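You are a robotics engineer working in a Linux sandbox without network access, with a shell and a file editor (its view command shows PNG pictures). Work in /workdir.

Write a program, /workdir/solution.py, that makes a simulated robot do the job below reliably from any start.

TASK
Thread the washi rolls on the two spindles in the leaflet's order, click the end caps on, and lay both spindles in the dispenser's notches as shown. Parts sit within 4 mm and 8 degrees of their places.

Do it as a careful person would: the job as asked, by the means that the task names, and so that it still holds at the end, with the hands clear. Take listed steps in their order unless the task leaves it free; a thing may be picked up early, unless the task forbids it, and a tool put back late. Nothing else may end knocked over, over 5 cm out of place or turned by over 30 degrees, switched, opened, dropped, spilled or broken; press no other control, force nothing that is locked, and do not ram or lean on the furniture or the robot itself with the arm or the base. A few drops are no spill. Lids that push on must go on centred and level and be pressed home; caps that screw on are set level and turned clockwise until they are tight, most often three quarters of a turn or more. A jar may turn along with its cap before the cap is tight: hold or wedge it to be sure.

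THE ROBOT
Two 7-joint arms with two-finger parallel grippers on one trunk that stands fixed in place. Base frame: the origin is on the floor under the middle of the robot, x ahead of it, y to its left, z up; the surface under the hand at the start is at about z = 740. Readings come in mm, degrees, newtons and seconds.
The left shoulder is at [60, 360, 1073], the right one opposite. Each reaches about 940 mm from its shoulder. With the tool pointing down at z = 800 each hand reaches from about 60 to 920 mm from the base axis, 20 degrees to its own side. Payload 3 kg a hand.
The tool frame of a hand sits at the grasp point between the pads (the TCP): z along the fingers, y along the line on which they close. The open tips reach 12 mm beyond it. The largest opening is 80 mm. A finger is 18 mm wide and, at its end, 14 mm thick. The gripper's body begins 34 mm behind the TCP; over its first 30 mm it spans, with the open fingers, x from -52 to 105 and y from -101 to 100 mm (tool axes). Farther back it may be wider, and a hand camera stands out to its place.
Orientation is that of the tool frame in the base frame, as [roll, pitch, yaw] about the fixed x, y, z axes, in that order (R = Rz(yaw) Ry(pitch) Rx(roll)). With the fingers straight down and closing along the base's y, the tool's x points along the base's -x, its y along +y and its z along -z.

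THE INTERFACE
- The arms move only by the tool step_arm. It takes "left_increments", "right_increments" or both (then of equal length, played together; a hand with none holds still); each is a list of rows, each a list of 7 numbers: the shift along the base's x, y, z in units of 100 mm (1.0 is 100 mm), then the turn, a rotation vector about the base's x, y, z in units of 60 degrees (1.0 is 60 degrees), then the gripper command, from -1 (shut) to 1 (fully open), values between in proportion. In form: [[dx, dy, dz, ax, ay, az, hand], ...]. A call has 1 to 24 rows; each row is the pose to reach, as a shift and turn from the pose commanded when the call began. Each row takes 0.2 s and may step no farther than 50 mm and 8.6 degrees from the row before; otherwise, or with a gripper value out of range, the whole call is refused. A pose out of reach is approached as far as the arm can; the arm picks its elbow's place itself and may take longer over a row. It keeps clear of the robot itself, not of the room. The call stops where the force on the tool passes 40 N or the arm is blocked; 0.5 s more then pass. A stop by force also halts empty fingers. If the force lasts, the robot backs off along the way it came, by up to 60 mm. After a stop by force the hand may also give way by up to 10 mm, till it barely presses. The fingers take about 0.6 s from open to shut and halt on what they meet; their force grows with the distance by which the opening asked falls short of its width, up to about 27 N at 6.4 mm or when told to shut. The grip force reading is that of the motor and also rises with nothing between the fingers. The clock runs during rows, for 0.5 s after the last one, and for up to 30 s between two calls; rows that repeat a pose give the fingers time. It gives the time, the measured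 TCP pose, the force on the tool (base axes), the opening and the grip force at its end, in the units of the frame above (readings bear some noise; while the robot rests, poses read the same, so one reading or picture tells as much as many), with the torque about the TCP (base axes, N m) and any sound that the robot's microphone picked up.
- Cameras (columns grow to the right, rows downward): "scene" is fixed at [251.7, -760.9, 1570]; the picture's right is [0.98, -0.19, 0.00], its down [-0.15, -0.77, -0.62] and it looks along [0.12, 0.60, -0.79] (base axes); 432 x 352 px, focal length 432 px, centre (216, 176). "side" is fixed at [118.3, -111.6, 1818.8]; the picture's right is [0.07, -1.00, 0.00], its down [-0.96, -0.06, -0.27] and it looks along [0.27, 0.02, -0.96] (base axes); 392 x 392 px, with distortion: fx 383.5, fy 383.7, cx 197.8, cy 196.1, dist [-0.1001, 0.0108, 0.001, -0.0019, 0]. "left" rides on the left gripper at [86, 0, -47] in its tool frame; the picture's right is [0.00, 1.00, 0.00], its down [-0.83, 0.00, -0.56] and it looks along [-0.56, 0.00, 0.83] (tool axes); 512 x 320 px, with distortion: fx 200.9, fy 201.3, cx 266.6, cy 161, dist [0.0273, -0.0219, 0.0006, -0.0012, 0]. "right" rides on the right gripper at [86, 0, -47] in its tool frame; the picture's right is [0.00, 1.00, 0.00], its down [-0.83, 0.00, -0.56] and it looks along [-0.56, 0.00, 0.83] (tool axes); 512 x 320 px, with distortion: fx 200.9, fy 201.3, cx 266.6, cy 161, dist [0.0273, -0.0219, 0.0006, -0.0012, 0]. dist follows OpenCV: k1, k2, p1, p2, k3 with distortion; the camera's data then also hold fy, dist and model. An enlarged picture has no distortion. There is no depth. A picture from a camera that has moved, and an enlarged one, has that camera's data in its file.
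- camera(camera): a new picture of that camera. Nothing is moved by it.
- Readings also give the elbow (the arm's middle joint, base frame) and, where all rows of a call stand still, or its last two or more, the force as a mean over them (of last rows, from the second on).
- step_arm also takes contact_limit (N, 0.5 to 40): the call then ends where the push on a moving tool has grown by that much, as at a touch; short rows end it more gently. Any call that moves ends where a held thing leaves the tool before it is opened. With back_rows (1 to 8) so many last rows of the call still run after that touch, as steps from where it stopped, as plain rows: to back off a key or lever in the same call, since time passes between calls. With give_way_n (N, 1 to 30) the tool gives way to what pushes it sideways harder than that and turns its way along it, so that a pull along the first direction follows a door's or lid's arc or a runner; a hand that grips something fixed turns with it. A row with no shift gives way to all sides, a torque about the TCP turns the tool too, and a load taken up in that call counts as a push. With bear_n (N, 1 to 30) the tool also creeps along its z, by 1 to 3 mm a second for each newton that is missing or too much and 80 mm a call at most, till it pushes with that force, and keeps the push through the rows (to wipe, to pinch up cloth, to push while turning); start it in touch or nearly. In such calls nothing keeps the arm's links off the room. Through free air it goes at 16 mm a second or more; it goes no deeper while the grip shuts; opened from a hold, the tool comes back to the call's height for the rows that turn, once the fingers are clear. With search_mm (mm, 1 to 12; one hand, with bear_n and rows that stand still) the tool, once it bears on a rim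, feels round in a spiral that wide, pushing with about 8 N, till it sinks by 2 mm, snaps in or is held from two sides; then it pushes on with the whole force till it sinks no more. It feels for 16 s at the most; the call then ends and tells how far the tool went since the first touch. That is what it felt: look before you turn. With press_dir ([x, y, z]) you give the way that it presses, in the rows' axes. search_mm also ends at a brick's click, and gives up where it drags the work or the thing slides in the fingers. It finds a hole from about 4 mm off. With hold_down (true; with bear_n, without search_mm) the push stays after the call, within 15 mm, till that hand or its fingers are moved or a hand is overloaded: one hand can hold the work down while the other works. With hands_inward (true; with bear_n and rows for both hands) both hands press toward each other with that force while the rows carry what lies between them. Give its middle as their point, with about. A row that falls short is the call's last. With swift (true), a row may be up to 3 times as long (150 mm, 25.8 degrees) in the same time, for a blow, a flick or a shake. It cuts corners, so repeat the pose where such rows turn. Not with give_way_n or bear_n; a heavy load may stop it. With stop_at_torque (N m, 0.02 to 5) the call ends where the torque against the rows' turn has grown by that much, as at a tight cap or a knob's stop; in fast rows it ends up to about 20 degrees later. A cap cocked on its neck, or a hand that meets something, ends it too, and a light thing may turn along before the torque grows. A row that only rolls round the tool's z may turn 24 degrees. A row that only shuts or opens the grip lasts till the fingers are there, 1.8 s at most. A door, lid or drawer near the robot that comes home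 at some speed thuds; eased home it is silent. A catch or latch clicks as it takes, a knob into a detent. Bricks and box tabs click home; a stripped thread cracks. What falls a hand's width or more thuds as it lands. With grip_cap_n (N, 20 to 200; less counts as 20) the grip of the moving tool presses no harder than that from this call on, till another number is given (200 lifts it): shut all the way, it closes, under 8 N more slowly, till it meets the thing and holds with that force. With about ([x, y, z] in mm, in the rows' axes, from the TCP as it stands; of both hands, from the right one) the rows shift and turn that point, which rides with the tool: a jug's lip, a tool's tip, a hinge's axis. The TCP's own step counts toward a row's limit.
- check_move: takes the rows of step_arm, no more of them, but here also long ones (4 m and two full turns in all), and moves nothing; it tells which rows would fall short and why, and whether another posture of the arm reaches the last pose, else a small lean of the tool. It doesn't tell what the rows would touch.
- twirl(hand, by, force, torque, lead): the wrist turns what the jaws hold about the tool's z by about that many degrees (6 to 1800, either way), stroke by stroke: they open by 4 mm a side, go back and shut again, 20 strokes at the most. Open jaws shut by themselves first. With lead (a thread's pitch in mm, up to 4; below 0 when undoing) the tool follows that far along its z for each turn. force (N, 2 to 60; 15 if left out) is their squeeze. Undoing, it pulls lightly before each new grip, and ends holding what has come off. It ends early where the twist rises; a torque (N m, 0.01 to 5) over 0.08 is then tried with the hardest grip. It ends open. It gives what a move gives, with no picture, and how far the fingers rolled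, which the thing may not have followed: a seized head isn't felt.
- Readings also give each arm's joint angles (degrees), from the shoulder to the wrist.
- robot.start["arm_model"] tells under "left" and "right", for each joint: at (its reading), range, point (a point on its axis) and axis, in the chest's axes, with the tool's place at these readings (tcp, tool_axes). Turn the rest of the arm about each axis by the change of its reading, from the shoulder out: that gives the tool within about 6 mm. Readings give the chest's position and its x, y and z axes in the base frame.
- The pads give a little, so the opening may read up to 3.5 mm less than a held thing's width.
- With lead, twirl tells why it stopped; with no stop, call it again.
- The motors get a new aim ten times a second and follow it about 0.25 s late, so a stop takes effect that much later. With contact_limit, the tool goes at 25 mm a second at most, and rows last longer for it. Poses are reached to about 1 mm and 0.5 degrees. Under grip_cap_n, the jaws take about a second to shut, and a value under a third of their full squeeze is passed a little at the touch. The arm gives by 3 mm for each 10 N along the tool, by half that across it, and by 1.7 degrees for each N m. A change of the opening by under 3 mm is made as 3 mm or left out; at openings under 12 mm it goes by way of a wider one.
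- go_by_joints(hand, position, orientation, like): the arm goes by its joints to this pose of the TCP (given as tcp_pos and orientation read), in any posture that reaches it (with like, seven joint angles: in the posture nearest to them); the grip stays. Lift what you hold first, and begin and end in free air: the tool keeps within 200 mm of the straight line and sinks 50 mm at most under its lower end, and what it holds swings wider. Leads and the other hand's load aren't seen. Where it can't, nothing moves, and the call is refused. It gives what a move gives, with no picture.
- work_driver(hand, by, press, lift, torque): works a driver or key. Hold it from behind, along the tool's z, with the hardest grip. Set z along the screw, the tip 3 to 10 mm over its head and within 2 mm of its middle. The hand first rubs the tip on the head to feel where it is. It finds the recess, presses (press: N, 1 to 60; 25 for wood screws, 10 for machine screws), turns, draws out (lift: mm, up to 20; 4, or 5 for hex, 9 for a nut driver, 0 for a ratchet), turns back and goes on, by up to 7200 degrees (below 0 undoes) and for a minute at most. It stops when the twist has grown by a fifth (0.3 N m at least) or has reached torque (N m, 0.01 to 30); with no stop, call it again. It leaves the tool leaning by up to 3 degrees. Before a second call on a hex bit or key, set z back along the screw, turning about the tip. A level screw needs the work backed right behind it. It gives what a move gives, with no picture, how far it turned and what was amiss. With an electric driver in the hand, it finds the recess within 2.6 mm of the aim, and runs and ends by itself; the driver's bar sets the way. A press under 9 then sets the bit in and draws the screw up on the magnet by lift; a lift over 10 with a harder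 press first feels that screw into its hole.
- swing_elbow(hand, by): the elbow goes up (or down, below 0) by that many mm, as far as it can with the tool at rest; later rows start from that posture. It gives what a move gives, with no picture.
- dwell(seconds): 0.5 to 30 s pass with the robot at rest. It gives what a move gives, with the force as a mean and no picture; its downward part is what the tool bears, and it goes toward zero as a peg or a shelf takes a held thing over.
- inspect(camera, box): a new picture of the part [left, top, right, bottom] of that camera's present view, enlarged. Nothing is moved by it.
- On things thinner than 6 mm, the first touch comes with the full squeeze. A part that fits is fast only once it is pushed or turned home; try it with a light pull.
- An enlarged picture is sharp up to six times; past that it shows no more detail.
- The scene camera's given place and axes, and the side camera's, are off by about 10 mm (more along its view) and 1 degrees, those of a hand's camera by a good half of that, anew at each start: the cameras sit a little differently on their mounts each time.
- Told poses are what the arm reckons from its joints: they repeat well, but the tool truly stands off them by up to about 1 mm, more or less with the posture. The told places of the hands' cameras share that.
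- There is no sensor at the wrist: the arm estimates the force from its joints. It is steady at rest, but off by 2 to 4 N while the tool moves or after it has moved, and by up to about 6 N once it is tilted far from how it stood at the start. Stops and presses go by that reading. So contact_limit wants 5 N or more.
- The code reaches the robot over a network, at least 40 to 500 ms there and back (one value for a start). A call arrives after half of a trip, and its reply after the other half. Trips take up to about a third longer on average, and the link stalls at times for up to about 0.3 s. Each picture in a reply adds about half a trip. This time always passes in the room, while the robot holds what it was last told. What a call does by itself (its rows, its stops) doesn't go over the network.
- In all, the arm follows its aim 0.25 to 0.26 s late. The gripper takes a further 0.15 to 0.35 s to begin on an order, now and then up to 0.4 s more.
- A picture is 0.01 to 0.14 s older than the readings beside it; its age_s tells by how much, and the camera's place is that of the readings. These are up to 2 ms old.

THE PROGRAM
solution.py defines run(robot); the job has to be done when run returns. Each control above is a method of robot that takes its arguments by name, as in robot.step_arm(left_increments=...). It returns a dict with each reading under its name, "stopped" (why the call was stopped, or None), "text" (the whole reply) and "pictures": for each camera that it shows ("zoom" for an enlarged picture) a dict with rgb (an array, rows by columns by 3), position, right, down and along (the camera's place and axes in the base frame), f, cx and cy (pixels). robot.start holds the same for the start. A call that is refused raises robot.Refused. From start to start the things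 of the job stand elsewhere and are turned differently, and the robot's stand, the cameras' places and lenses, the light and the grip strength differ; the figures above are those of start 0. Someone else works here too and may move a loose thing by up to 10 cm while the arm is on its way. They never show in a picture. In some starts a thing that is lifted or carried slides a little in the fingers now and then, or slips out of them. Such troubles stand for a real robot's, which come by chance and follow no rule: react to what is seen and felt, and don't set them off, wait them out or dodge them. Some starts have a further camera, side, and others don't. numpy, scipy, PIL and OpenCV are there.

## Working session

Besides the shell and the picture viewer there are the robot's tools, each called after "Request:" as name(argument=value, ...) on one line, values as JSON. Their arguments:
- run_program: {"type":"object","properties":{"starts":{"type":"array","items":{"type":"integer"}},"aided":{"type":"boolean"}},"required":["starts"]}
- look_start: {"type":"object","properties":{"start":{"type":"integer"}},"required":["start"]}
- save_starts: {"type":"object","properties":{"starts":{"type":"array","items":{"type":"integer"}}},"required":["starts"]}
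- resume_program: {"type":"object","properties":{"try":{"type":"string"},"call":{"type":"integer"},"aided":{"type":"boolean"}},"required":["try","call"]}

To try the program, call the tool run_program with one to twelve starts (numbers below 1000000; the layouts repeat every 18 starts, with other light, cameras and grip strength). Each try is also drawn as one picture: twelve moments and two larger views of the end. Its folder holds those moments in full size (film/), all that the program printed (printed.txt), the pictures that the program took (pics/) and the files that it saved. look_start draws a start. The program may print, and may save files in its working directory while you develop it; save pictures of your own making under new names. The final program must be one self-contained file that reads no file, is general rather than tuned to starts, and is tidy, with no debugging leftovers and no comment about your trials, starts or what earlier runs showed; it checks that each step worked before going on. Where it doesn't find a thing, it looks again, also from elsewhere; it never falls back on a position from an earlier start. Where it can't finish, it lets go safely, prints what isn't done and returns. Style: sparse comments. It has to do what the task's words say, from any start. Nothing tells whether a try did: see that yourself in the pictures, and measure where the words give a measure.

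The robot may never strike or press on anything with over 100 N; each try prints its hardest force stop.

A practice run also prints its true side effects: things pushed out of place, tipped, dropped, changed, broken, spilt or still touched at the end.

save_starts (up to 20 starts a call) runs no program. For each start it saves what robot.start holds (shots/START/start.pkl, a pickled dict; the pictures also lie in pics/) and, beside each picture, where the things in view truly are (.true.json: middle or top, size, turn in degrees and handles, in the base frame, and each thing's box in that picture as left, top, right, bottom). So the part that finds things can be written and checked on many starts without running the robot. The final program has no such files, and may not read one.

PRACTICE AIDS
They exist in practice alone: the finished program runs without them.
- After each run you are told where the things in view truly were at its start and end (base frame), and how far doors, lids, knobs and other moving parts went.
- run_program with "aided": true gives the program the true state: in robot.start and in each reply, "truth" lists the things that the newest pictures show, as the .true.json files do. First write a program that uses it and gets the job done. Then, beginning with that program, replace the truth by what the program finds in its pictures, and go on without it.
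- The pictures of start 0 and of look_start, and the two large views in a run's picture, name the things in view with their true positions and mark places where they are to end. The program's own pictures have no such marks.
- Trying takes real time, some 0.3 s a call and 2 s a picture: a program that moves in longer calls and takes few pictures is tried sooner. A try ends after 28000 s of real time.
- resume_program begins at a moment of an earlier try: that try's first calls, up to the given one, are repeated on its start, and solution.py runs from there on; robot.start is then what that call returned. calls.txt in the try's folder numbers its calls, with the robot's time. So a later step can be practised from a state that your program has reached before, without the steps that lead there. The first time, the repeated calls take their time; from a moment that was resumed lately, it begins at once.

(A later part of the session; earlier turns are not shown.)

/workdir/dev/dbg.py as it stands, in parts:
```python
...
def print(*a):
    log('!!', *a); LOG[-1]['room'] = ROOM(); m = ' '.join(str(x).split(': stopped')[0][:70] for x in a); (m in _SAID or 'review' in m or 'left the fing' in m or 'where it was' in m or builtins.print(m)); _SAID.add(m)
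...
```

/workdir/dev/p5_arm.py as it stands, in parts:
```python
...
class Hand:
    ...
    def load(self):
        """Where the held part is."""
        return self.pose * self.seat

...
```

Request:
run_program(starts=[435996,231950,519754,821868,110960,139456,686154,165038,485386,741475,122429,652603])

```text
start 435996: the program ran to its end; ended at 738 s after 521 calls; force stops 0; side effects: none; picture: runs/026_start435996/film.png
truly, at the start (base frame, mm): washi tape dispenser middle [513.0, -86.0, 790.0], turned 77.0 degrees; wooden spindle middle [471.0, 221.0, 807.0], turned -151.0 degrees; red washi roll middle [572.0, 28.0, 756.0], turned -89.0 degrees; orange washi roll middle [597.0, -285.0, 756.0], turned 57.0 degrees; yellow washi roll middle [592.0, 235.0, 756.0], turned -48.0 degrees; green washi roll middle [309.0, 263.0, 756.0], turned 110.0 degrees; teal washi roll middle [544.0, 131.0, 756.0], turned -161.0 degrees; wooden spindle middle [518.0, -402.0, 807.0], turned 41.0 degrees; blue washi roll middle [336.0, -131.0, 756.0], turned -47.0 degrees; purple washi roll middle [327.0, 160.0, 756.0], turned 95.0 degrees; pink washi roll middle [430.0, -441.0, 756.0], turned -152.0 degrees; brown washi roll middle [616.0, -356.0, 754.0], turned 19.0 degrees; black washi roll middle [520.0, -498.0, 756.0], turned 159.0 degrees; white end cap middle [382.0, 262.0, 754.0], turned -34.0 degrees; white end cap middle [316.0, -370.0, 754.0], turned -67.0 degrees; washi dispenser leaflet middle [758.0, -200.0, 873.0], turned -90.0 degrees
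truly, at the end (base frame, mm): washi tape dispenser middle [511.0, -86.0, 790.0], turned 76.0 degrees; wooden spindle middle [546.0, -94.0, 795.0], turned 166.0 degrees; red washi roll middle [539.0, -127.0, 794.0], turned 166.0 degrees; orange washi roll middle [542.0, -112.0, 794.0], turned -14.0 degrees; yellow washi roll middle [546.0, -97.0, 794.0], turned 166.0 degrees; green washi roll middle [549.0, -82.0, 794.0], turned -14.0 degrees; teal washi roll middle [552.0, -67.0, 794.0], turned 166.0 degrees; wooden spindle middle [470.0, -76.0, 819.0], turned -14.0 degrees; blue washi roll middle [461.0, -108.0, 818.0], turned -14.0 degrees; purple washi roll middle [465.0, -93.0, 818.0], turned -14.0 degrees; pink washi roll middle [469.0, -79.0, 818.0], turned 166.0 degrees; brown washi roll middle [472.0, -64.0, 818.0], turned 166.0 degrees; black washi roll middle [476.0, -49.0, 818.0], turned 166.0 degrees; white end cap middle [556.0, -55.0, 795.0], turned 166.0 degrees; white end cap middle [479.0, -36.0, 819.0], turned -14.0 degrees; yellow stamped t-shirt middle [540.0, -783.0, 770.0], its own corners (two of the hem, then the upper outer ends) [[505.0, -772.0, 742.0], [514.0, -714.0, 742.0], [496.0, -751.0, 763.0], [574.0, -783.0, 741.0]], the middle of its top edge [573.0, -720.0, 742.0], 21% lying open
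the purple roll left the fingers

start 231950: the program ran to its end; ended at 920 s after 538 calls; force stops 0; side effects: none; picture: runs/026_start231950/film.png
truly, at the start (base frame, mm): washi tape dispenser middle [583.0, 124.0, 790.0], turned 106.0 degrees; wooden spindle middle [646.0, 341.0, 807.0], turned -103.0 degrees; red washi roll middle [381.0, 226.0, 756.0], turned 89.0 degrees; orange washi roll middle [378.0, 85.0, 756.0], turned -140.0 degrees; yellow washi roll middle [619.0, 255.0, 756.0], turned -156.0 degrees; green washi roll middle [544.0, 246.0, 756.0], turned 63.0 degrees; teal washi roll middle [351.0, 355.0, 755.0], turned -97.0 degrees; wooden spindle middle [416.0, -189.0, 807.0], turned -145.0 degrees; blue washi roll middle [455.0, -300.0, 756.0], turned -65.0 degrees; purple washi roll middle [607.0, 409.0, 756.0], turned -120.0 degrees; pink washi roll middle [347.0, -169.0, 756.0], turned -100.0 degrees; brown washi roll middle [585.0, -312.0, 756.0], turned -70.0 degrees; black washi roll middle [396.0, 160.0, 756.0], turned -114.0 degrees; white end cap middle [608.0, 500.0, 754.0], turned -15.0 degrees; white end cap middle [578.0, -177.0, 754.0], turned -168.0 degrees; washi dispenser leaflet middle [812.0, 29.0, 873.0], turned -94.0 degrees
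truly, at the end (base frame, mm): washi tape dispenser middle [583.0, 124.0, 790.0], turned 106.0 degrees; wooden spindle middle [618.0, 135.0, 795.0], turned -164.0 degrees; red washi roll middle [628.0, 103.0, 794.0], turned 16.0 degrees; orange washi roll middle [623.0, 117.0, 794.0], turned -164.0 degrees; yellow washi roll middle [619.0, 132.0, 794.0], turned 16.0 degrees; green washi roll middle [615.0, 146.0, 794.0], turned -164.0 degrees; teal washi roll middle [610.0, 161.0, 794.0], turned 16.0 degrees; wooden spindle middle [541.0, 113.0, 819.0], turned -163.0 degrees; blue washi roll middle [551.0, 80.0, 818.0], turned 17.0 degrees; purple washi roll middle [547.0, 95.0, 818.0], turned -163.0 degrees; pink washi roll middle [543.0, 109.0, 818.0], turned -164.0 degrees; brown washi roll middle [538.0, 125.0, 818.0], turned 21.0 degrees; black washi roll middle [534.0, 139.0, 818.0], turned -164.0 degrees; white end cap middle [607.0, 174.0, 795.0], turned 16.0 degrees; white end cap middle [530.0, 152.0, 819.0], turned -163.0 degrees; yellow stamped t-shirt middle [589.0, -633.0, 770.0], its own corners (two of the hem, then the upper outer ends) [[554.0, -622.0, 742.0], [564.0, -564.0, 742.0], [545.0, -601.0, 763.0], [624.0, -633.0, 741.0]], the middle of its top edge [622.0, -570.0, 742.0], 21% lying open
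the spindle left the fingers

start 519754: the program ran to its end; ended at 789 s after 551 calls; force stops 0; side effects: none; picture: runs/026_start519754/film.png
truly, at the start (base frame, mm): washi tape dispenser middle [777.0, -67.0, 790.0], turned -180.0 degrees; wooden spindle middle [662.0, 163.0, 807.0], turned 116.0 degrees; red washi roll middle [801.0, 65.0, 756.0], turned 83.0 degrees; orange washi roll middle [547.0, -158.0, 755.0], turned 132.0 degrees; yellow washi roll middle [824.0, 199.0, 756.0], turned 118.0 degrees; green washi roll middle [847.0, 266.0, 756.0], turned 93.0 degrees; teal washi roll middle [780.0, 343.0, 756.0], turned -69.0 degrees; wooden spindle middle [836.0, -182.0, 807.0], turned -176.0 degrees; blue washi roll middle [631.0, -196.0, 756.0], turned 65.0 degrees; purple washi roll middle [566.0, 222.0, 756.0], turned 11.0 degrees; pink washi roll middle [703.0, -382.0, 756.0], turned -56.0 degrees; brown washi roll middle [709.0, -240.0, 756.0], turned 94.0 degrees; black washi roll middle [587.0, -410.0, 756.0], turned -132.0 degrees; white end cap middle [664.0, 349.0, 754.0], turned -28.0 degrees; white end cap middle [857.0, -296.0, 754.0], turned 7.0 degrees; washi dispenser project board middle [705.0, -50.0, 750.0], turned -89.0 degrees
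truly, at the end (base frame, mm): washi tape dispenser middle [777.0, -67.0, 790.0], turned -180.0 degrees; wooden spindle middle [777.0, -30.0, 795.0], turned 91.0 degrees; red washi roll middle [811.0, -29.0, 794.0], turned 91.0 degrees; orange washi roll middle [796.0, -30.0, 794.0], turned 91.0 degrees; yellow washi roll middle [780.0, -30.0, 794.0], turned 91.0 degrees; green washi roll middle [765.0, -30.0, 794.0], turned 91.0 degrees; teal washi roll middle [750.0, -30.0, 794.0], turned -89.0 degrees; wooden spindle middle [778.0, -110.0, 819.0], turned -90.0 degrees; blue washi roll middle [812.0, -109.0, 818.0], turned 90.0 degrees; purple washi roll middle [796.0, -110.0, 818.0], turned 90.0 degrees; pink washi roll middle [781.0, -110.0, 818.0], turned 91.0 degrees; brown washi roll middle [766.0, -110.0, 818.0], turned 90.0 degrees; black washi roll middle [751.0, -110.0, 818.0], turned -90.0 degrees; white end cap middle [736.0, -30.0, 795.0], turned -89.0 degrees; white end cap middle [737.0, -110.0, 819.0], turned 90.0 degrees; yellow stamped t-shirt middle [790.0, -733.0, 770.0], its own corners (two of the hem, then the upper outer ends) [[755.0, -722.0, 742.0], [764.0, -663.0, 742.0], [746.0, -701.0, 763.0], [824.0, -733.0, 741.0]], the middle of its top edge [823.0, -670.0, 742.0], 21% lying open
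the black roll left the fingers

start 821868: the program ran to its end; ended at 716 s after 522 calls; force stops 0; side effects: none; picture: runs/026_start821868/film.png
truly, at the start (base frame, mm): washi tape dispenser middle [520.0, 70.0, 790.0], turned -90.0 degrees; wooden spindle middle [358.0, 220.0, 807.0], turned 115.0 degrees; red washi roll middle [470.0, 460.0, 756.0], turned 118.0 degrees; orange washi roll middle [441.0, -327.0, 756.0], turned 76.0 degrees; yellow washi roll middle [345.0, 48.0, 756.0], turned 163.0 degrees; green washi roll middle [625.0, 181.0, 756.0], turned -128.0 degrees; teal washi roll middle [380.0, 139.0, 756.0], turned 102.0 degrees; wooden spindle middle [367.0, -191.0, 807.0], turned 20.0 degrees; blue washi roll middle [646.0, 0.0, 756.0], turned 20.0 degrees; purple washi roll middle [395.0, 348.0, 756.0], turned -133.0 degrees; pink washi roll middle [627.0, -253.0, 756.0], turned -134.0 degrees; brown washi roll middle [600.0, -150.0, 756.0], turned 53.0 degrees; black washi roll middle [577.0, -38.0, 756.0], turned -17.0 degrees; white end cap middle [500.0, 336.0, 754.0], turned -89.0 degrees; white end cap middle [558.0, -249.0, 754.0], turned 83.0 degrees; washi dispenser leaflet middle [828.0, -2.0, 873.0], turned -79.0 degrees
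truly, at the end (base frame, mm): washi tape dispenser middle [520.0, 70.0, 790.0], turned -90.0 degrees; wooden spindle middle [482.0, 70.0, 795.0], turned 180.0 degrees; red washi roll middle [482.0, 103.0, 794.0], turned 180.0 degrees; orange washi roll middle [482.0, 88.0, 794.0], turned 180.0 degrees; yellow washi roll middle [482.0, 73.0, 794.0], turned 180.0 degrees; green washi roll middle [482.0, 57.0, 794.0], turned 180.0 degrees; teal washi roll middle [482.0, 42.0, 794.0], turned 180.0 degrees; wooden spindle middle [563.0, 70.0, 819.0], turned 180.0 degrees; blue washi roll middle [563.0, 104.0, 818.0], turned 0.0 degrees; purple washi roll middle [563.0, 89.0, 818.0], turned 3.0 degrees; pink washi roll middle [563.0, 73.0, 818.0], turned 0.0 degrees; brown washi roll middle [563.0, 58.0, 818.0], turned 180.0 degrees; black washi roll middle [563.0, 42.0, 818.0], turned 0.0 degrees; white end cap middle [482.0, 29.0, 795.0], turned 0.0 degrees; white end cap middle [563.0, 29.0, 819.0], turned 180.0 degrees; yellow stamped t-shirt middle [590.0, -633.0, 770.0], its own corners (two of the hem, then the upper outer ends) [[555.0, -622.0, 742.0], [564.0, -564.0, 742.0], [546.0, -601.0, 763.0], [624.0, -633.0, 741.0]], the middle of its top edge [623.0, -570.0, 742.0], 21% lying open

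start 110960: the program ran to its end; ended at 758 s after 541 calls; force stops 0; side effects: none; picture: runs/026_start110960/film.png
truly, at the start (base frame, mm): washi tape dispenser middle [470.0, 29.0, 790.0], turned -89.0 degrees; wooden spindle middle [316.0, 342.0, 807.0], turned -161.0 degrees; red washi roll middle [379.0, 275.0, 756.0], turned -69.0 degrees; orange washi roll middle [562.0, -155.0, 756.0], turned -130.0 degrees; yellow washi roll middle [343.0, 126.0, 756.0], turned -130.0 degrees; green washi roll middle [417.0, 391.0, 756.0], turned 67.0 degrees; teal washi roll middle [297.0, 226.0, 756.0], turned 51.0 degrees; wooden spindle middle [448.0, -376.0, 807.0], turned 131.0 degrees; blue washi roll middle [294.0, -63.0, 755.0], turned 154.0 degrees; purple washi roll middle [524.0, 139.0, 756.0], turned -34.0 degrees; pink washi roll middle [304.0, -230.0, 756.0], turned 14.0 degrees; brown washi roll middle [466.0, -305.0, 756.0], turned -65.0 degrees; black washi roll middle [421.0, -161.0, 756.0], turned -54.0 degrees; white end cap middle [598.0, 151.0, 754.0], turned -27.0 degrees; white end cap middle [562.0, -241.0, 754.0], turned 26.0 degrees; washi dispenser leaflet middle [761.0, 3.0, 873.0], turned -84.0 degrees
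truly, at the end (base frame, mm): washi tape dispenser middle [420.0, 5.0, 790.0], turned -89.0 degrees; wooden spindle middle [383.0, 4.0, 795.0], turned -179.0 degrees; red washi roll middle [382.0, 37.0, 794.0], turned 1.0 degrees; orange washi roll middle [382.0, 22.0, 794.0], turned 1.0 degrees; yellow washi roll middle [383.0, 6.0, 794.0], turned -179.0 degrees; green washi roll middle [383.0, -9.0, 794.0], turned 1.0 degrees; teal washi roll middle [383.0, -24.0, 794.0], turned 1.0 degrees; wooden spindle middle [463.0, 6.0, 819.0], turned -178.0 degrees; blue washi roll middle [462.0, 40.0, 818.0], turned 1.0 degrees; purple washi roll middle [462.0, 25.0, 818.0], turned -179.0 degrees; pink washi roll middle [463.0, 9.0, 818.0], turned -179.0 degrees; brown washi roll middle [463.0, -6.0, 818.0], turned 1.0 degrees; black washi roll middle [463.0, -21.0, 818.0], turned -179.0 degrees; white end cap middle [384.0, -37.0, 795.0], turned 1.0 degrees; white end cap middle [464.0, -35.0, 819.0], turned -178.0 degrees; yellow stamped t-shirt middle [540.0, -683.0, 770.0], its own corners (two of the hem, then the upper outer ends) [[505.0, -672.0, 742.0], [514.0, -614.0, 742.0], [496.0, -651.0, 763.0], [574.0, -683.0, 741.0]], the middle of its top edge [573.0, -620.0, 742.0], 21% lying open
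the spindle left the fingers

start 139456: the program ran to its end; ended at 762 s after 510 calls; force stops 0; side effects: none; picture: runs/026_start139456/film.png
truly, at the start (base frame, mm): washi tape dispenser middle [461.0, -99.0, 790.0], turned -87.0 degrees; wooden spindle middle [373.0, 164.0, 807.0], turned 156.0 degrees; red washi roll middle [303.0, 62.0, 756.0], turned -158.0 degrees; orange washi roll middle [592.0, -185.0, 756.0], turned -153.0 degrees; yellow washi roll middle [473.0, 127.0, 756.0], turned -68.0 degrees; green washi roll middle [452.0, 263.0, 756.0], turned -163.0 degrees; teal washi roll middle [551.0, 264.0, 756.0], turned -14.0 degrees; wooden spindle middle [371.0, -290.0, 807.0], turned -80.0 degrees; blue washi roll middle [307.0, -328.0, 756.0], turned -44.0 degrees; purple washi roll middle [309.0, 266.0, 756.0], turned -24.0 degrees; pink washi roll middle [502.0, -250.0, 756.0], turned 37.0 degrees; brown washi roll middle [427.0, -493.0, 756.0], turned 107.0 degrees; black washi roll middle [317.0, -161.0, 756.0], turned 172.0 degrees; white end cap middle [580.0, 147.0, 754.0], turned -67.0 degrees; white end cap middle [364.0, -396.0, 754.0], turned 15.0 degrees; washi dispenser leaflet middle [757.0, -47.0, 873.0], turned -95.0 degrees
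truly, at the end (base frame, mm): washi tape dispenser middle [462.0, -99.0, 790.0], turned -87.0 degrees; wooden spindle middle [425.0, -102.0, 795.0], turned -177.0 degrees; red washi roll middle [423.0, -68.0, 794.0], turned -177.0 degrees; orange washi roll middle [424.0, -83.0, 794.0], turned 3.0 degrees; yellow washi roll middle [425.0, -98.0, 794.0], turned 3.0 degrees; green washi roll middle [425.0, -114.0, 794.0], turned -177.0 degrees; teal washi roll middle [426.0, -129.0, 794.0], turned 3.0 degrees; wooden spindle middle [505.0, -97.0, 819.0], turned 3.0 degrees; blue washi roll middle [503.0, -63.0, 818.0], turned 3.0 degrees; purple washi roll middle [503.0, -78.0, 818.0], turned 3.0 degrees; pink washi roll middle [504.0, -93.0, 818.0], turned -177.0 degrees; brown washi roll middle [505.0, -109.0, 818.0], turned -177.0 degrees; black washi roll middle [506.0, -124.0, 818.0], turned -177.0 degrees; white end cap middle [427.0, -142.0, 795.0], turned 3.0 degrees; white end cap middle [507.0, -138.0, 819.0], turned -177.0 degrees; yellow stamped t-shirt middle [540.0, -783.0, 770.0], its own corners (two of the hem, then the upper outer ends) [[505.0, -772.0, 742.0], [514.0, -714.0, 742.0], [496.0, -751.0, 763.0], [574.0, -783.0, 741.0]], the middle of its top edge [573.0, -720.0, 742.0], 21% lying open

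start 686154: the program ran to its end; ended at 693 s after 515 calls; force stops 0; side effects: none; picture: runs/026_start686154/film.png
truly, at the start (base frame, mm): washi tape dispenser middle [509.0, 41.0, 790.0], turned -91.0 degrees; wooden spindle middle [382.0, 355.0, 807.0], turned 97.0 degrees; red washi roll middle [474.0, 252.0, 756.0], turned 40.0 degrees; orange washi roll middle [508.0, -114.0, 756.0], turned -175.0 degrees; yellow washi roll middle [352.0, 287.0, 756.0], turned -68.0 degrees; green washi roll middle [584.0, 434.0, 756.0], turned 159.0 degrees; teal washi roll middle [349.0, 55.0, 756.0], turned 93.0 degrees; wooden spindle middle [488.0, -370.0, 807.0], turned 100.0 degrees; blue washi roll middle [357.0, -299.0, 756.0], turned -174.0 degrees; purple washi roll middle [569.0, 142.0, 756.0], turned -83.0 degrees; pink washi roll middle [368.0, -229.0, 756.0], turned 174.0 degrees; brown washi roll middle [447.0, -249.0, 756.0], turned -85.0 degrees; black washi roll middle [366.0, -148.0, 756.0], turned 124.0 degrees; white end cap middle [444.0, 357.0, 754.0], turned 7.0 degrees; white end cap middle [627.0, -326.0, 754.0], turned -174.0 degrees; washi dispenser project board middle [492.0, 41.0, 750.0], turned -91.0 degrees
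truly, at the end (base frame, mm): washi tape dispenser middle [509.0, 41.0, 790.0], turned -91.0 degrees; wooden spindle middle [473.0, 41.0, 795.0], turned 179.0 degrees; red washi roll middle [474.0, 75.0, 794.0], turned -1.0 degrees; orange washi roll middle [473.0, 60.0, 794.0], turned 179.0 degrees; yellow washi roll middle [473.0, 44.0, 794.0], turned -1.0 degrees; green washi roll middle [473.0, 29.0, 794.0], turned 179.0 degrees; teal washi roll middle [473.0, 13.0, 794.0], turned 179.0 degrees; wooden spindle middle [553.0, 40.0, 819.0], turned 179.0 degrees; blue washi roll middle [553.0, 74.0, 818.0], turned 179.0 degrees; purple washi roll middle [553.0, 59.0, 818.0], turned 179.0 degrees; pink washi roll middle [552.0, 43.0, 818.0], turned 179.0 degrees; brown washi roll middle [552.0, 28.0, 818.0], turned -1.0 degrees; black washi roll middle [552.0, 13.0, 818.0], turned 179.0 degrees; white end cap middle [472.0, 0.0, 795.0], turned -1.0 degrees; white end cap middle [552.0, 0.0, 819.0], turned -1.0 degrees; yellow stamped t-shirt middle [590.0, -683.0, 770.0], its own corners (two of the hem, then the upper outer ends) [[555.0, -672.0, 742.0], [564.0, -614.0, 742.0], [546.0, -651.0, 763.0], [624.0, -683.0, 741.0]], the middle of its top edge [623.0, -620.0, 742.0], 21% lying open
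the spindle left the fingers

start 165038: the program ran to its end; ended at 841 s after 524 calls; force stops 0; side effects: none; picture: runs/026_start165038/film.png
truly, at the start (base frame, mm): washi tape dispenser middle [581.0, 99.0, 790.0], turned 1.0 degrees; wooden spindle middle [695.0, 89.0, 807.0], turned 59.0 degrees; red washi roll middle [629.0, 286.0, 756.0], turned -159.0 degrees; orange washi roll middle [679.0, -333.0, 756.0], turned -3.0 degrees; yellow washi roll middle [450.0, 32.0, 756.0], turned 69.0 degrees; green washi roll middle [407.0, 138.0, 756.0], turned -39.0 degrees; teal washi roll middle [553.0, 215.0, 756.0], turned 175.0 degrees; wooden spindle middle [397.0, -116.0, 807.0], turned -65.0 degrees; blue washi roll middle [455.0, -272.0, 756.0], turned -113.0 degrees; purple washi roll middle [570.0, 439.0, 756.0], turned -163.0 degrees; pink washi roll middle [572.0, -376.0, 756.0], turned 115.0 degrees; brown washi roll middle [593.0, -225.0, 756.0], turned 22.0 degrees; black washi roll middle [562.0, -83.0, 756.0], turned 27.0 degrees; white end cap middle [688.0, 165.0, 754.0], turned 139.0 degrees; white end cap middle [685.0, -147.0, 754.0], turned 52.0 degrees; washi dispenser project board middle [550.0, 19.0, 750.0], turned -89.0 degrees
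truly, at the end (base frame, mm): washi tape dispenser middle [597.0, 101.0, 790.0], turned 1.0 degrees; wooden spindle middle [598.0, 64.0, 795.0], turned -89.0 degrees; red washi roll middle [565.0, 63.0, 794.0], turned 91.0 degrees; orange washi roll middle [580.0, 63.0, 794.0], turned -89.0 degrees; yellow washi roll middle [595.0, 63.0, 794.0], turned -89.0 degrees; green washi roll middle [611.0, 64.0, 794.0], turned -89.0 degrees; teal washi roll middle [626.0, 64.0, 794.0], turned -89.0 degrees; wooden spindle middle [597.0, 144.0, 819.0], turned 91.0 degrees; blue washi roll middle [563.0, 143.0, 818.0], turned 91.0 degrees; purple washi roll middle [578.0, 144.0, 818.0], turned 91.0 degrees; pink washi roll middle [593.0, 144.0, 818.0], turned 91.0 degrees; brown washi roll middle [609.0, 144.0, 818.0], turned -89.0 degrees; black washi roll middle [624.0, 145.0, 818.0], turned -89.0 degrees; white end cap middle [639.0, 65.0, 795.0], turned -89.0 degrees; white end cap middle [637.0, 145.0, 819.0], turned -89.0 degrees; yellow stamped t-shirt middle [639.0, -683.0, 770.0], its own corners (two of the hem, then the upper outer ends) [[604.0, -672.0, 742.0], [614.0, -614.0, 742.0], [595.0, -651.0, 763.0], [674.0, -683.0, 741.0]], the middle of its top edge [672.0, -620.0, 742.0], 21% lying open

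start 485386: the program ran to its end; ended at 694 s after 516 calls; force stops 0; side effects: none; picture: runs/026_start485386/film.png
truly, at the start (base frame, mm): washi tape dispenser middle [575.0, -130.0, 790.0], turned 15.0 degrees; wooden spindle middle [352.0, -40.0, 807.0], turned 17.0 degrees; red washi roll middle [530.0, 96.0, 756.0], turned 120.0 degrees; orange washi roll middle [468.0, -347.0, 756.0], turned -111.0 degrees; yellow washi roll middle [531.0, 345.0, 756.0], turned -105.0 degrees; green washi roll middle [631.0, 78.0, 756.0], turned 53.0 degrees; teal washi roll middle [379.0, 29.0, 756.0], turned 66.0 degrees; wooden spindle middle [501.0, -264.0, 807.0], turned -126.0 degrees; blue washi roll middle [622.0, -424.0, 756.0], turned 39.0 degrees; purple washi roll middle [405.0, 226.0, 756.0], turned 67.0 degrees; pink washi roll middle [353.0, -326.0, 755.0], turned -22.0 degrees; brown washi roll middle [614.0, -350.0, 756.0], turned 96.0 degrees; black washi roll middle [404.0, -202.0, 756.0], turned 95.0 degrees; white end cap middle [541.0, 165.0, 754.0], turned -107.0 degrees; white end cap middle [456.0, -425.0, 754.0], turned -47.0 degrees; washi dispenser project board middle [504.0, -66.0, 750.0], turned -88.0 degrees
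truly, at the end (base frame, mm): washi tape dispenser middle [575.0, -130.0, 790.0], turned 15.0 degrees; wooden spindle middle [585.0, -166.0, 795.0], turned -75.0 degrees; red washi roll middle [552.0, -175.0, 794.0], turned 105.0 degrees; orange washi roll middle [567.0, -171.0, 794.0], turned 105.0 degrees; yellow washi roll middle [582.0, -167.0, 794.0], turned 105.0 degrees; green washi roll middle [596.0, -163.0, 794.0], turned -75.0 degrees; teal washi roll middle [611.0, -159.0, 794.0], turned 105.0 degrees; wooden spindle middle [564.0, -89.0, 819.0], turned 105.0 degrees; blue washi roll middle [531.0, -98.0, 818.0], turned -75.0 degrees; purple washi roll middle [546.0, -94.0, 818.0], turned -75.0 degrees; pink washi roll middle [561.0, -90.0, 818.0], turned 105.0 degrees; brown washi roll middle [576.0, -86.0, 818.0], turned -75.0 degrees; black washi roll middle [590.0, -82.0, 818.0], turned 105.0 degrees; white end cap middle [624.0, -156.0, 795.0], turned 105.0 degrees; white end cap middle [603.0, -79.0, 819.0], turned -75.0 degrees; yellow stamped t-shirt middle [590.0, -783.0, 770.0], its own corners (two of the hem, then the upper outer ends) [[555.0, -772.0, 742.0], [564.0, -714.0, 742.0], [546.0, -751.0, 763.0], [624.0, -783.0, 741.0]], the middle of its top edge [623.0, -720.0, 742.0], 21% lying open

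start 741475: the program ran to its end; ended at 721 s after 554 calls; force stops 0; side effects: none; picture: runs/026_start741475/film.png
truly, at the start (base frame, mm): washi tape dispenser middle [623.0, -44.0, 790.0], turned -91.0 degrees; wooden spindle middle [672.0, 267.0, 807.0], turned 109.0 degrees; red washi roll middle [472.0, 234.0, 756.0], turned -81.0 degrees; orange washi roll middle [454.0, -328.0, 756.0], turned 127.0 degrees; yellow washi roll middle [471.0, 125.0, 756.0], turned 72.0 degrees; green washi roll middle [743.0, -6.0, 756.0], turned 72.0 degrees; teal washi roll middle [574.0, 113.0, 756.0], turned 128.0 degrees; wooden spindle middle [579.0, -365.0, 807.0], turned -103.0 degrees; blue washi roll middle [487.0, -118.0, 756.0], turned -6.0 degrees; purple washi roll middle [455.0, 34.0, 756.0], turned 79.0 degrees; pink washi roll middle [711.0, -408.0, 756.0], turned 151.0 degrees; brown washi roll middle [745.0, -333.0, 756.0], turned -89.0 degrees; black washi roll middle [664.0, -184.0, 756.0], turned -104.0 degrees; white end cap middle [572.0, 328.0, 754.0], turned 44.0 degrees; white end cap middle [498.0, -421.0, 754.0], turned -34.0 degrees; washi dispenser project board middle [606.0, -44.0, 750.0], turned -91.0 degrees
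truly, at the end (base frame, mm): washi tape dispenser middle [621.0, -44.0, 790.0], turned -91.0 degrees; wooden spindle middle [584.0, -44.0, 795.0], turned 179.0 degrees; red washi roll middle [585.0, -10.0, 794.0], turned -1.0 degrees; orange washi roll middle [584.0, -25.0, 794.0], turned 179.0 degrees; yellow washi roll middle [584.0, -40.0, 794.0], turned 179.0 degrees; green washi roll middle [584.0, -55.0, 794.0], turned 179.0 degrees; teal washi roll middle [583.0, -71.0, 794.0], turned 179.0 degrees; wooden spindle middle [664.0, -45.0, 819.0], turned -1.0 degrees; blue washi roll middle [665.0, -11.0, 818.0], turned 179.0 degrees; purple washi roll middle [664.0, -26.0, 818.0], turned 179.0 degrees; pink washi roll middle [664.0, -42.0, 818.0], turned -1.0 degrees; brown washi roll middle [664.0, -57.0, 818.0], turned -1.0 degrees; black washi roll middle [664.0, -72.0, 818.0], turned -1.0 degrees; white end cap middle [583.0, -84.0, 795.0], turned -1.0 degrees; white end cap middle [663.0, -85.0, 819.0], turned 179.0 degrees; yellow stamped t-shirt middle [690.0, -733.0, 770.0], its own corners (two of the hem, then the upper outer ends) [[655.0, -722.0, 742.0], [664.0, -664.0, 742.0], [646.0, -701.0, 763.0], [724.0, -733.0, 741.0]], the middle of its top edge [723.0, -670.0, 742.0], 21% lying open
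the blue roll isn't where it was

start 122429: the program crashed; ended at 620 s after 451 calls; force stops 0; side effects: washi green is still touched; washi teal is still touched; picture: runs/026_start122429/film.png
truly, at the start (base frame, mm): washi tape dispenser middle [358.0, 66.0, 789.0], turned -2.0 degrees; wooden spindle middle [529.0, 392.0, 807.0], turned 80.0 degrees; red washi roll middle [522.0, 13.0, 756.0], turned 127.0 degrees; orange washi roll middle [521.0, -145.0, 756.0], turned 50.0 degrees; yellow washi roll middle [352.0, 225.0, 756.0], turned -81.0 degrees; green washi roll middle [607.0, 55.0, 756.0], turned -165.0 degrees; teal washi roll middle [576.0, 161.0, 756.0], turned 15.0 degrees; wooden spindle middle [431.0, -381.0, 807.0], turned 37.0 degrees; blue washi roll middle [434.0, -307.0, 756.0], turned -91.0 degrees; purple washi roll middle [428.0, 332.0, 756.0], turned 134.0 degrees; pink washi roll middle [349.0, -148.0, 756.0], turned -55.0 degrees; brown washi roll middle [520.0, -385.0, 756.0], turned -23.0 degrees; black washi roll middle [656.0, -307.0, 755.0], turned -158.0 degrees; white end cap middle [649.0, 156.0, 754.0], turned 47.0 degrees; white end cap middle [405.0, -220.0, 754.0], turned 27.0 degrees; washi dispenser leaflet middle [823.0, -52.0, 873.0], turned -86.0 degrees
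truly, at the end (base frame, mm): washi tape dispenser middle [358.0, 66.0, 789.0], turned -2.0 degrees; wooden spindle middle [335.0, 30.0, 905.0], turned -102.0 degrees; red washi roll middle [301.0, 32.0, 900.0], turned -110.0 degrees; orange washi roll middle [316.0, 31.0, 902.0], turned -108.0 degrees; yellow washi roll middle [331.0, 30.0, 904.0], turned 87.0 degrees; green washi roll middle [346.0, 30.0, 907.0], turned 69.0 degrees; teal washi roll middle [361.0, 29.0, 908.0], turned 107.0 degrees; wooden spindle middle [453.0, -133.0, 807.0], turned 67.0 degrees; blue washi roll middle [453.0, -132.0, 773.0], turned -71.0 degrees; purple washi roll middle [452.0, -132.0, 788.0], turned 85.0 degrees; pink washi roll middle [453.0, -132.0, 803.0], turned -55.0 degrees; brown washi roll middle [453.0, -133.0, 818.0], turned 7.0 degrees; black washi roll middle [453.0, -132.0, 833.0], turned -129.0 degrees; white end cap middle [375.0, 28.0, 909.0], turned -109.0 degrees; white end cap middle [453.0, -133.0, 848.0], turned 37.0 degrees; washi dispenser project board middle [499.0, -18.0, 750.0], turned -91.0 degrees
Traceback (most recent call last):
  File "solution.py", line 1868, in run
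    job.attempt(*steps[0][1:])
    ~~~~~~~~~~~^^^^^^^^^^^^^^^
  File "solution.py", line 1840, in attempt
    return step(*arguments)
  File "solution.py", line 1816, in lay
    self.bring(spindle, self.room.dispenser, along(np.array(notch) - [BALANCE, 0, 0], [1, 0, 0]), 37, 3)
    ~~~~~~~~~~^^^^^^^^^^^^^^^^^^^^^^^^^^^^^^^^^^^^^^^^^^^^^^^^^^^^^^^^^^^^^^^^^^^^^^^^^^^^^^^^^^^^^^^^^^
  File "solution.py", line 1731, in bring
    hand = self.insert(part, base, place.moved(fall * UP), entry - fall, slack)
  File "solution.py", line 1715, in insert
    self.measure(hand, base)
    ~~~~~~~~~~~~^^^^^^^^^^^^
  File "solution.py", line 1554, in measure
    if part.flat and part.pose.upright:
       ^^^^^^^^^
  File "solution.py", line 966, in flat
    return self.shape.length < 20
           ^^^^^^^^^^^^^^^^^
AttributeError: 'Blocks' object has no attribute 'length'

start 652603: the program ran to its end; ended at 920 s after 544 calls; force stops 0; side effects: none; picture: runs/026_start652603/film.png
truly, at the start (base frame, mm): washi tape dispenser middle [534.0, -126.0, 790.0], turned 107.0 degrees; wooden spindle middle [352.0, -30.0, 807.0], turned -110.0 degrees; red washi roll middle [343.0, 44.0, 756.0], turned 38.0 degrees; orange washi roll middle [386.0, -466.0, 756.0], turned -147.0 degrees; yellow washi roll middle [432.0, 56.0, 756.0], turned -140.0 degrees; green washi roll middle [388.0, 283.0, 756.0], turned -59.0 degrees; teal washi roll middle [528.0, 38.0, 756.0], turned 12.0 degrees; wooden spindle middle [314.0, -210.0, 807.0], turned 38.0 degrees; blue washi roll middle [445.0, -334.0, 756.0], turned 155.0 degrees; purple washi roll middle [505.0, 165.0, 756.0], turned -34.0 degrees; pink washi roll middle [492.0, -258.0, 756.0], turned 112.0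 degrees; brown washi roll middle [498.0, -492.0, 756.0], turned 0.0 degrees; black washi roll middle [290.0, -281.0, 755.0], turned 172.0 degrees; white end cap middle [609.0, 241.0, 754.0], turned 151.0 degrees; white end cap middle [537.0, -377.0, 754.0], turned -114.0 degrees; washi dispenser leaflet middle [781.0, -117.0, 873.0], turned -80.0 degrees
truly, at the end (base frame, mm): washi tape dispenser middle [534.0, -126.0, 790.0], turned 107.0 degrees; wooden spindle middle [570.0, -115.0, 795.0], turned -163.0 degrees; red washi roll middle [580.0, -147.0, 794.0], turned 17.0 degrees; orange washi roll middle [576.0, -133.0, 794.0], turned -163.0 degrees; yellow washi roll middle [571.0, -118.0, 794.0], turned -163.0 degrees; green washi roll middle [566.0, -104.0, 794.0], turned -163.0 degrees; teal washi roll middle [562.0, -89.0, 794.0], turned 17.0 degrees; wooden spindle middle [492.0, -138.0, 819.0], turned 17.0 degrees; blue washi roll middle [502.0, -171.0, 818.0], turned -163.0 degrees; purple washi roll middle [498.0, -156.0, 818.0], turned -163.0 degrees; pink washi roll middle [494.0, -141.0, 818.0], turned -163.0 degrees; brown washi roll middle [488.0, -126.0, 818.0], turned 16.0 degrees; black washi roll middle [484.0, -112.0, 818.0], turned -164.0 degrees; white end cap middle [558.0, -76.0, 795.0], turned 17.0 degrees; white end cap middle [481.0, -99.0, 819.0], turned -163.0 degrees; yellow stamped t-shirt middle [540.0, -783.0, 770.0], its own corners (two of the hem, then the upper outer ends) [[505.0, -772.0, 742.0], [514.0, -714.0, 742.0], [496.0, -751.0, 763.0], [574.0, -783.0, 741.0]], the middle of its top edge [573.0, -720.0, 742.0], 21% lying open
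```

View /workdir/runs/026_start110960/film.png

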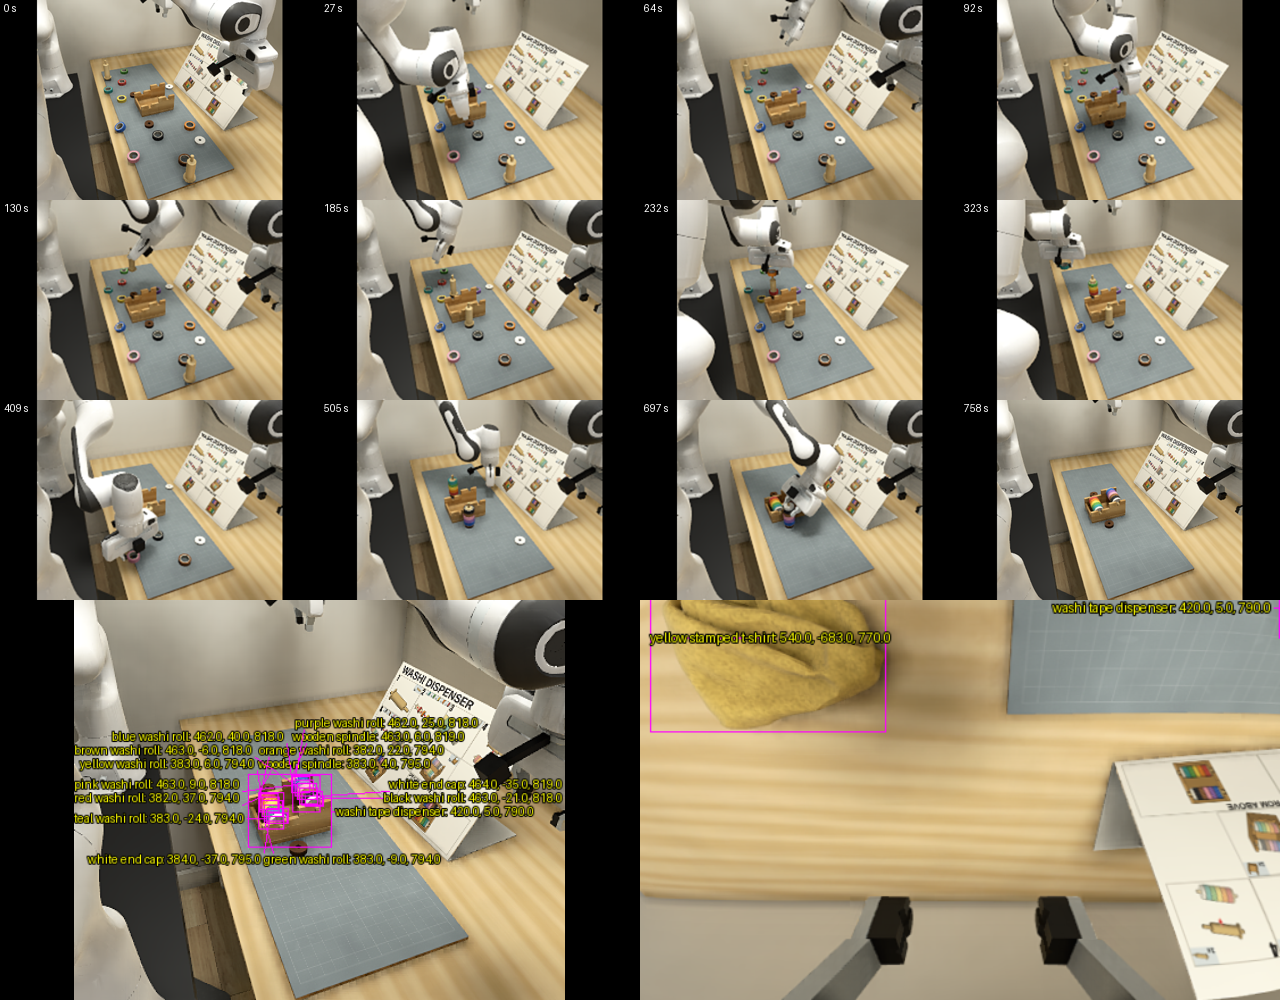

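View /workdir/runs/026_start122429/film.png

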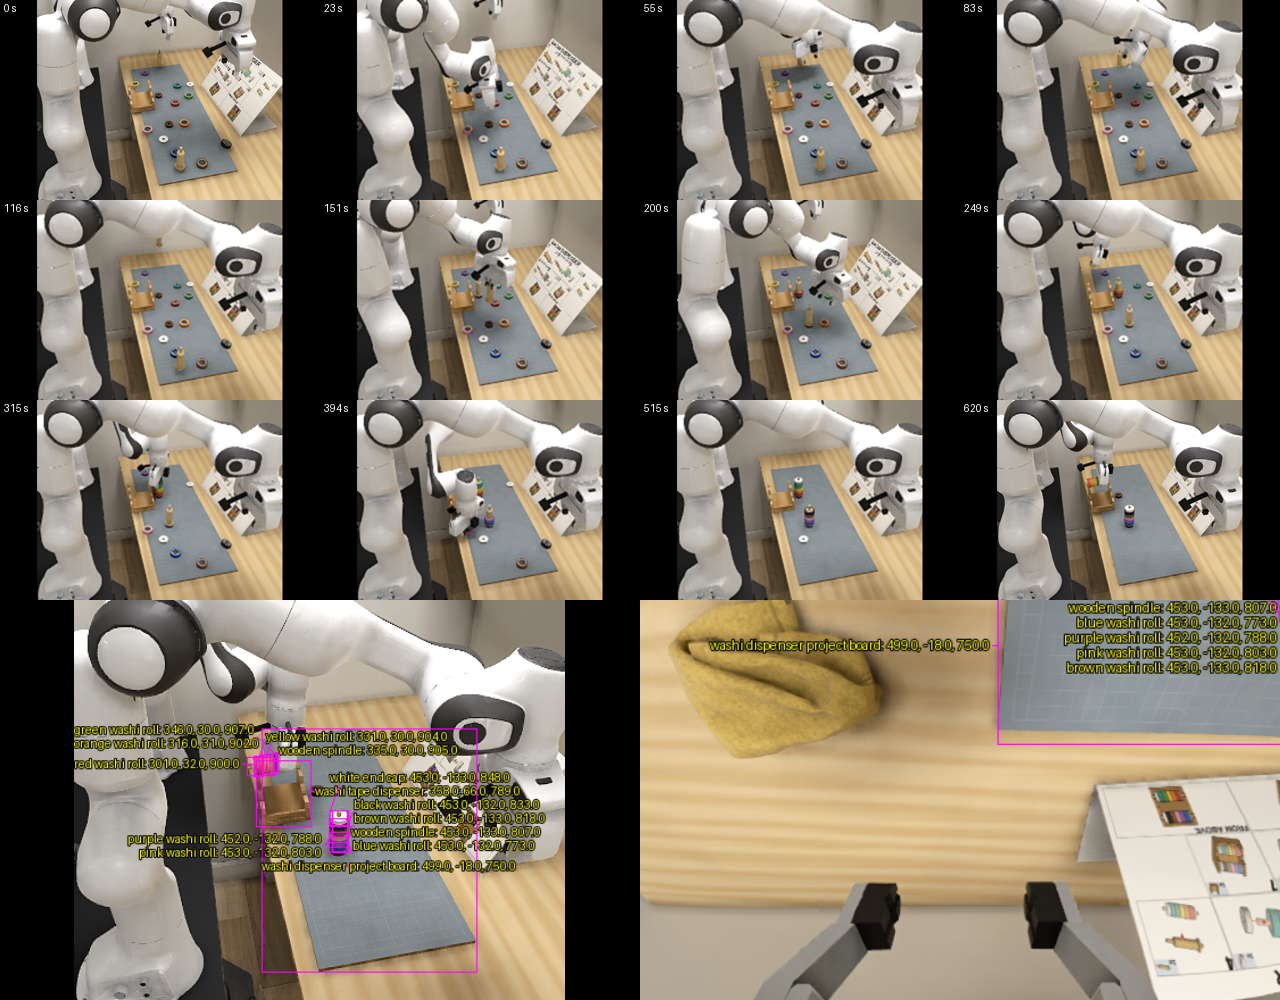

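```bash
cd /workdir/runs/026_start110960; ls; ls film; ls pics | head -8; ls pics | wc -l; head -5 calls.txt | cut -c1-250; cd ../026_start122429; tail -12 calls.txt | cut -c1-250; ls pics | tail -6
```

```text
calls.txt
film
film.png
pics
printed.txt
solution.py
00_0s.png
01_27s.png
02_64s.png
03_92s.png
04_130s.png
05_185s.png
06_232s.png
07_323s.png
08_409s.png
09_505s.png
10_697s.png
11_758s.png
000_left.json
000_left.png
000_right.json
000_right.png
000_scene.json
000_scene.png
000_side.json
000_side.png
434
1 1.7 s step_arm
2 3.4 s step_arm
3 3.5 s camera
4 3.9 s inspect
5 5.5 s step_arm
440 603.5 s step_arm
441 603.7 s camera
442 604.2 s inspect
443 609.3 s step_arm
444 609.5 s inspect
445 611.3 s step_arm
446 613.4 s step_arm
447 614.5 s step_arm
448 616.3 s step_arm
449 618.7 s step_arm
450 618.9 s inspect
451 620.1 s inspect
490_zoom.json
490_zoom.png
496_zoom.json
496_zoom.png
497_zoom.json
497_zoom.png
```

```bash
cd /workdir; python3 - <<'E'
from PIL import Image
import glob, json, numpy as np
d='runs/026_start110960/'
ims=[Image.open(d+'film/'+n).convert('RGB') for n in ('00_0s.png','01_27s.png','02_64s.png')]
w,h=ims[0].size
e='runs/026_start122429/pics/'
z=[Image.open(e+n).convert('RGB') for n in ('496_zoom.png','497_zoom.png')]
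M=Image.new('RGB',(max(3*w,sum(i.size[0] for i in z)),h+z[0].size[1]))
for i,m in enumerate(ims): M.paste(m,(i*w,0))
x=0
for m in z: M.paste(m,(x,h)); x+=m.size[0]
M.save('v/a.png'); print(M.size)
fs=sorted(glob.glob(d+'pics/*.json'))
print([(f.split('/')[-1][:-5], round(json.load(open(f))['position'][2])) for f in fs[:34]])
E
sed -n 1,60p runs/026_start110960/calls.txt | tr '\n' ';'
```

```text
(1920, 720)
[('000_left', 1132), ('000_right', 1065), ('000_scene', 1386), ('000_side', 1768), ('003_right', 1079), ('004_zoom', 1079), ('010_zoom', 984), ('014_zoom', 981), ('017_zoom', 960), ('019_zoom', 973), ('021_zoom', 974), ('024_zoom', 931), ('028_zoom', 1049), ('031_zoom', 946), ('035_left', 1079), ('036_zoom', 1079), ('041_zoom', 982), ('043_zoom', 1031), ('045_zoom', 960), ('048_zoom', 972), ('050_zoom', 973), ('052_zoom', 961), ('055_zoom', 1049), ('057_zoom', 961), ('060_left', 1075), ('061_zoom', 1075), ('062_zoom', 1075), ('063_zoom', 1075), ('064_zoom', 1075), ('065_zoom', 1075), ('066_zoom', 1075), ('067_zoom', 1075), ('068_zoom', 1075), ('069_zoom', 1075)]
1 1.7 s step_arm;2 3.4 s step_arm;3 3.5 s camera;4 3.9 s inspect;5 5.5 s step_arm;6 7.0 s step_arm;7 8.4 s step_arm;8 9.9 s step_arm;9 10.1 s inspect;10 14.1 s step_arm;11 17.9 s step_arm;12 18.1 s inspect;13 20.6 s step_arm;14 20.8 s inspect;15 22.6 s step_arm;16 22.7 s inspect;17 25.2 s step_arm;18 25.4 s inspect;19 27.1 s step_arm;20 27.3 s inspect;21 28.9 s step_arm;22 30.3 s step_arm;23 31.3 s step_arm;24 31.4 s inspect;25 33.0 s step_arm;26 33.2 s inspect;27 37.4 s step_arm;28 39.5 s step_arm;29 39.7 s camera;30 40.0 s inspect;31 41.6 s step_arm;32 43.3 s step_arm;33 44.6 s step_arm;34 44.8 s inspect;35 46.1 s step_arm;36 46.3 s inspect;37 48.5 s step_arm;38 48.7 s inspect;39 50.5 s step_arm;40 50.7 s inspect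;41 53.0 s step_arm;42 53.2 s inspect;43 54.9 s step_arm;44 55.1 s inspect;45 57.5 s step_arm;46 57.6 s inspect;47 59.6 s step_arm;48 59.8 s inspect;49 64.4 s step_arm;50 64.5 s camera;51 64.9 s inspect;52 65.3 s inspect;53 65.5 s inspect;54 65.8 s inspect;55 66.2 s inspect;56 66.4 s inspect;57 66.7 s inspect;58 66.9 s inspect;59 67.2 s inspect;60 67.5 s inspect;
```

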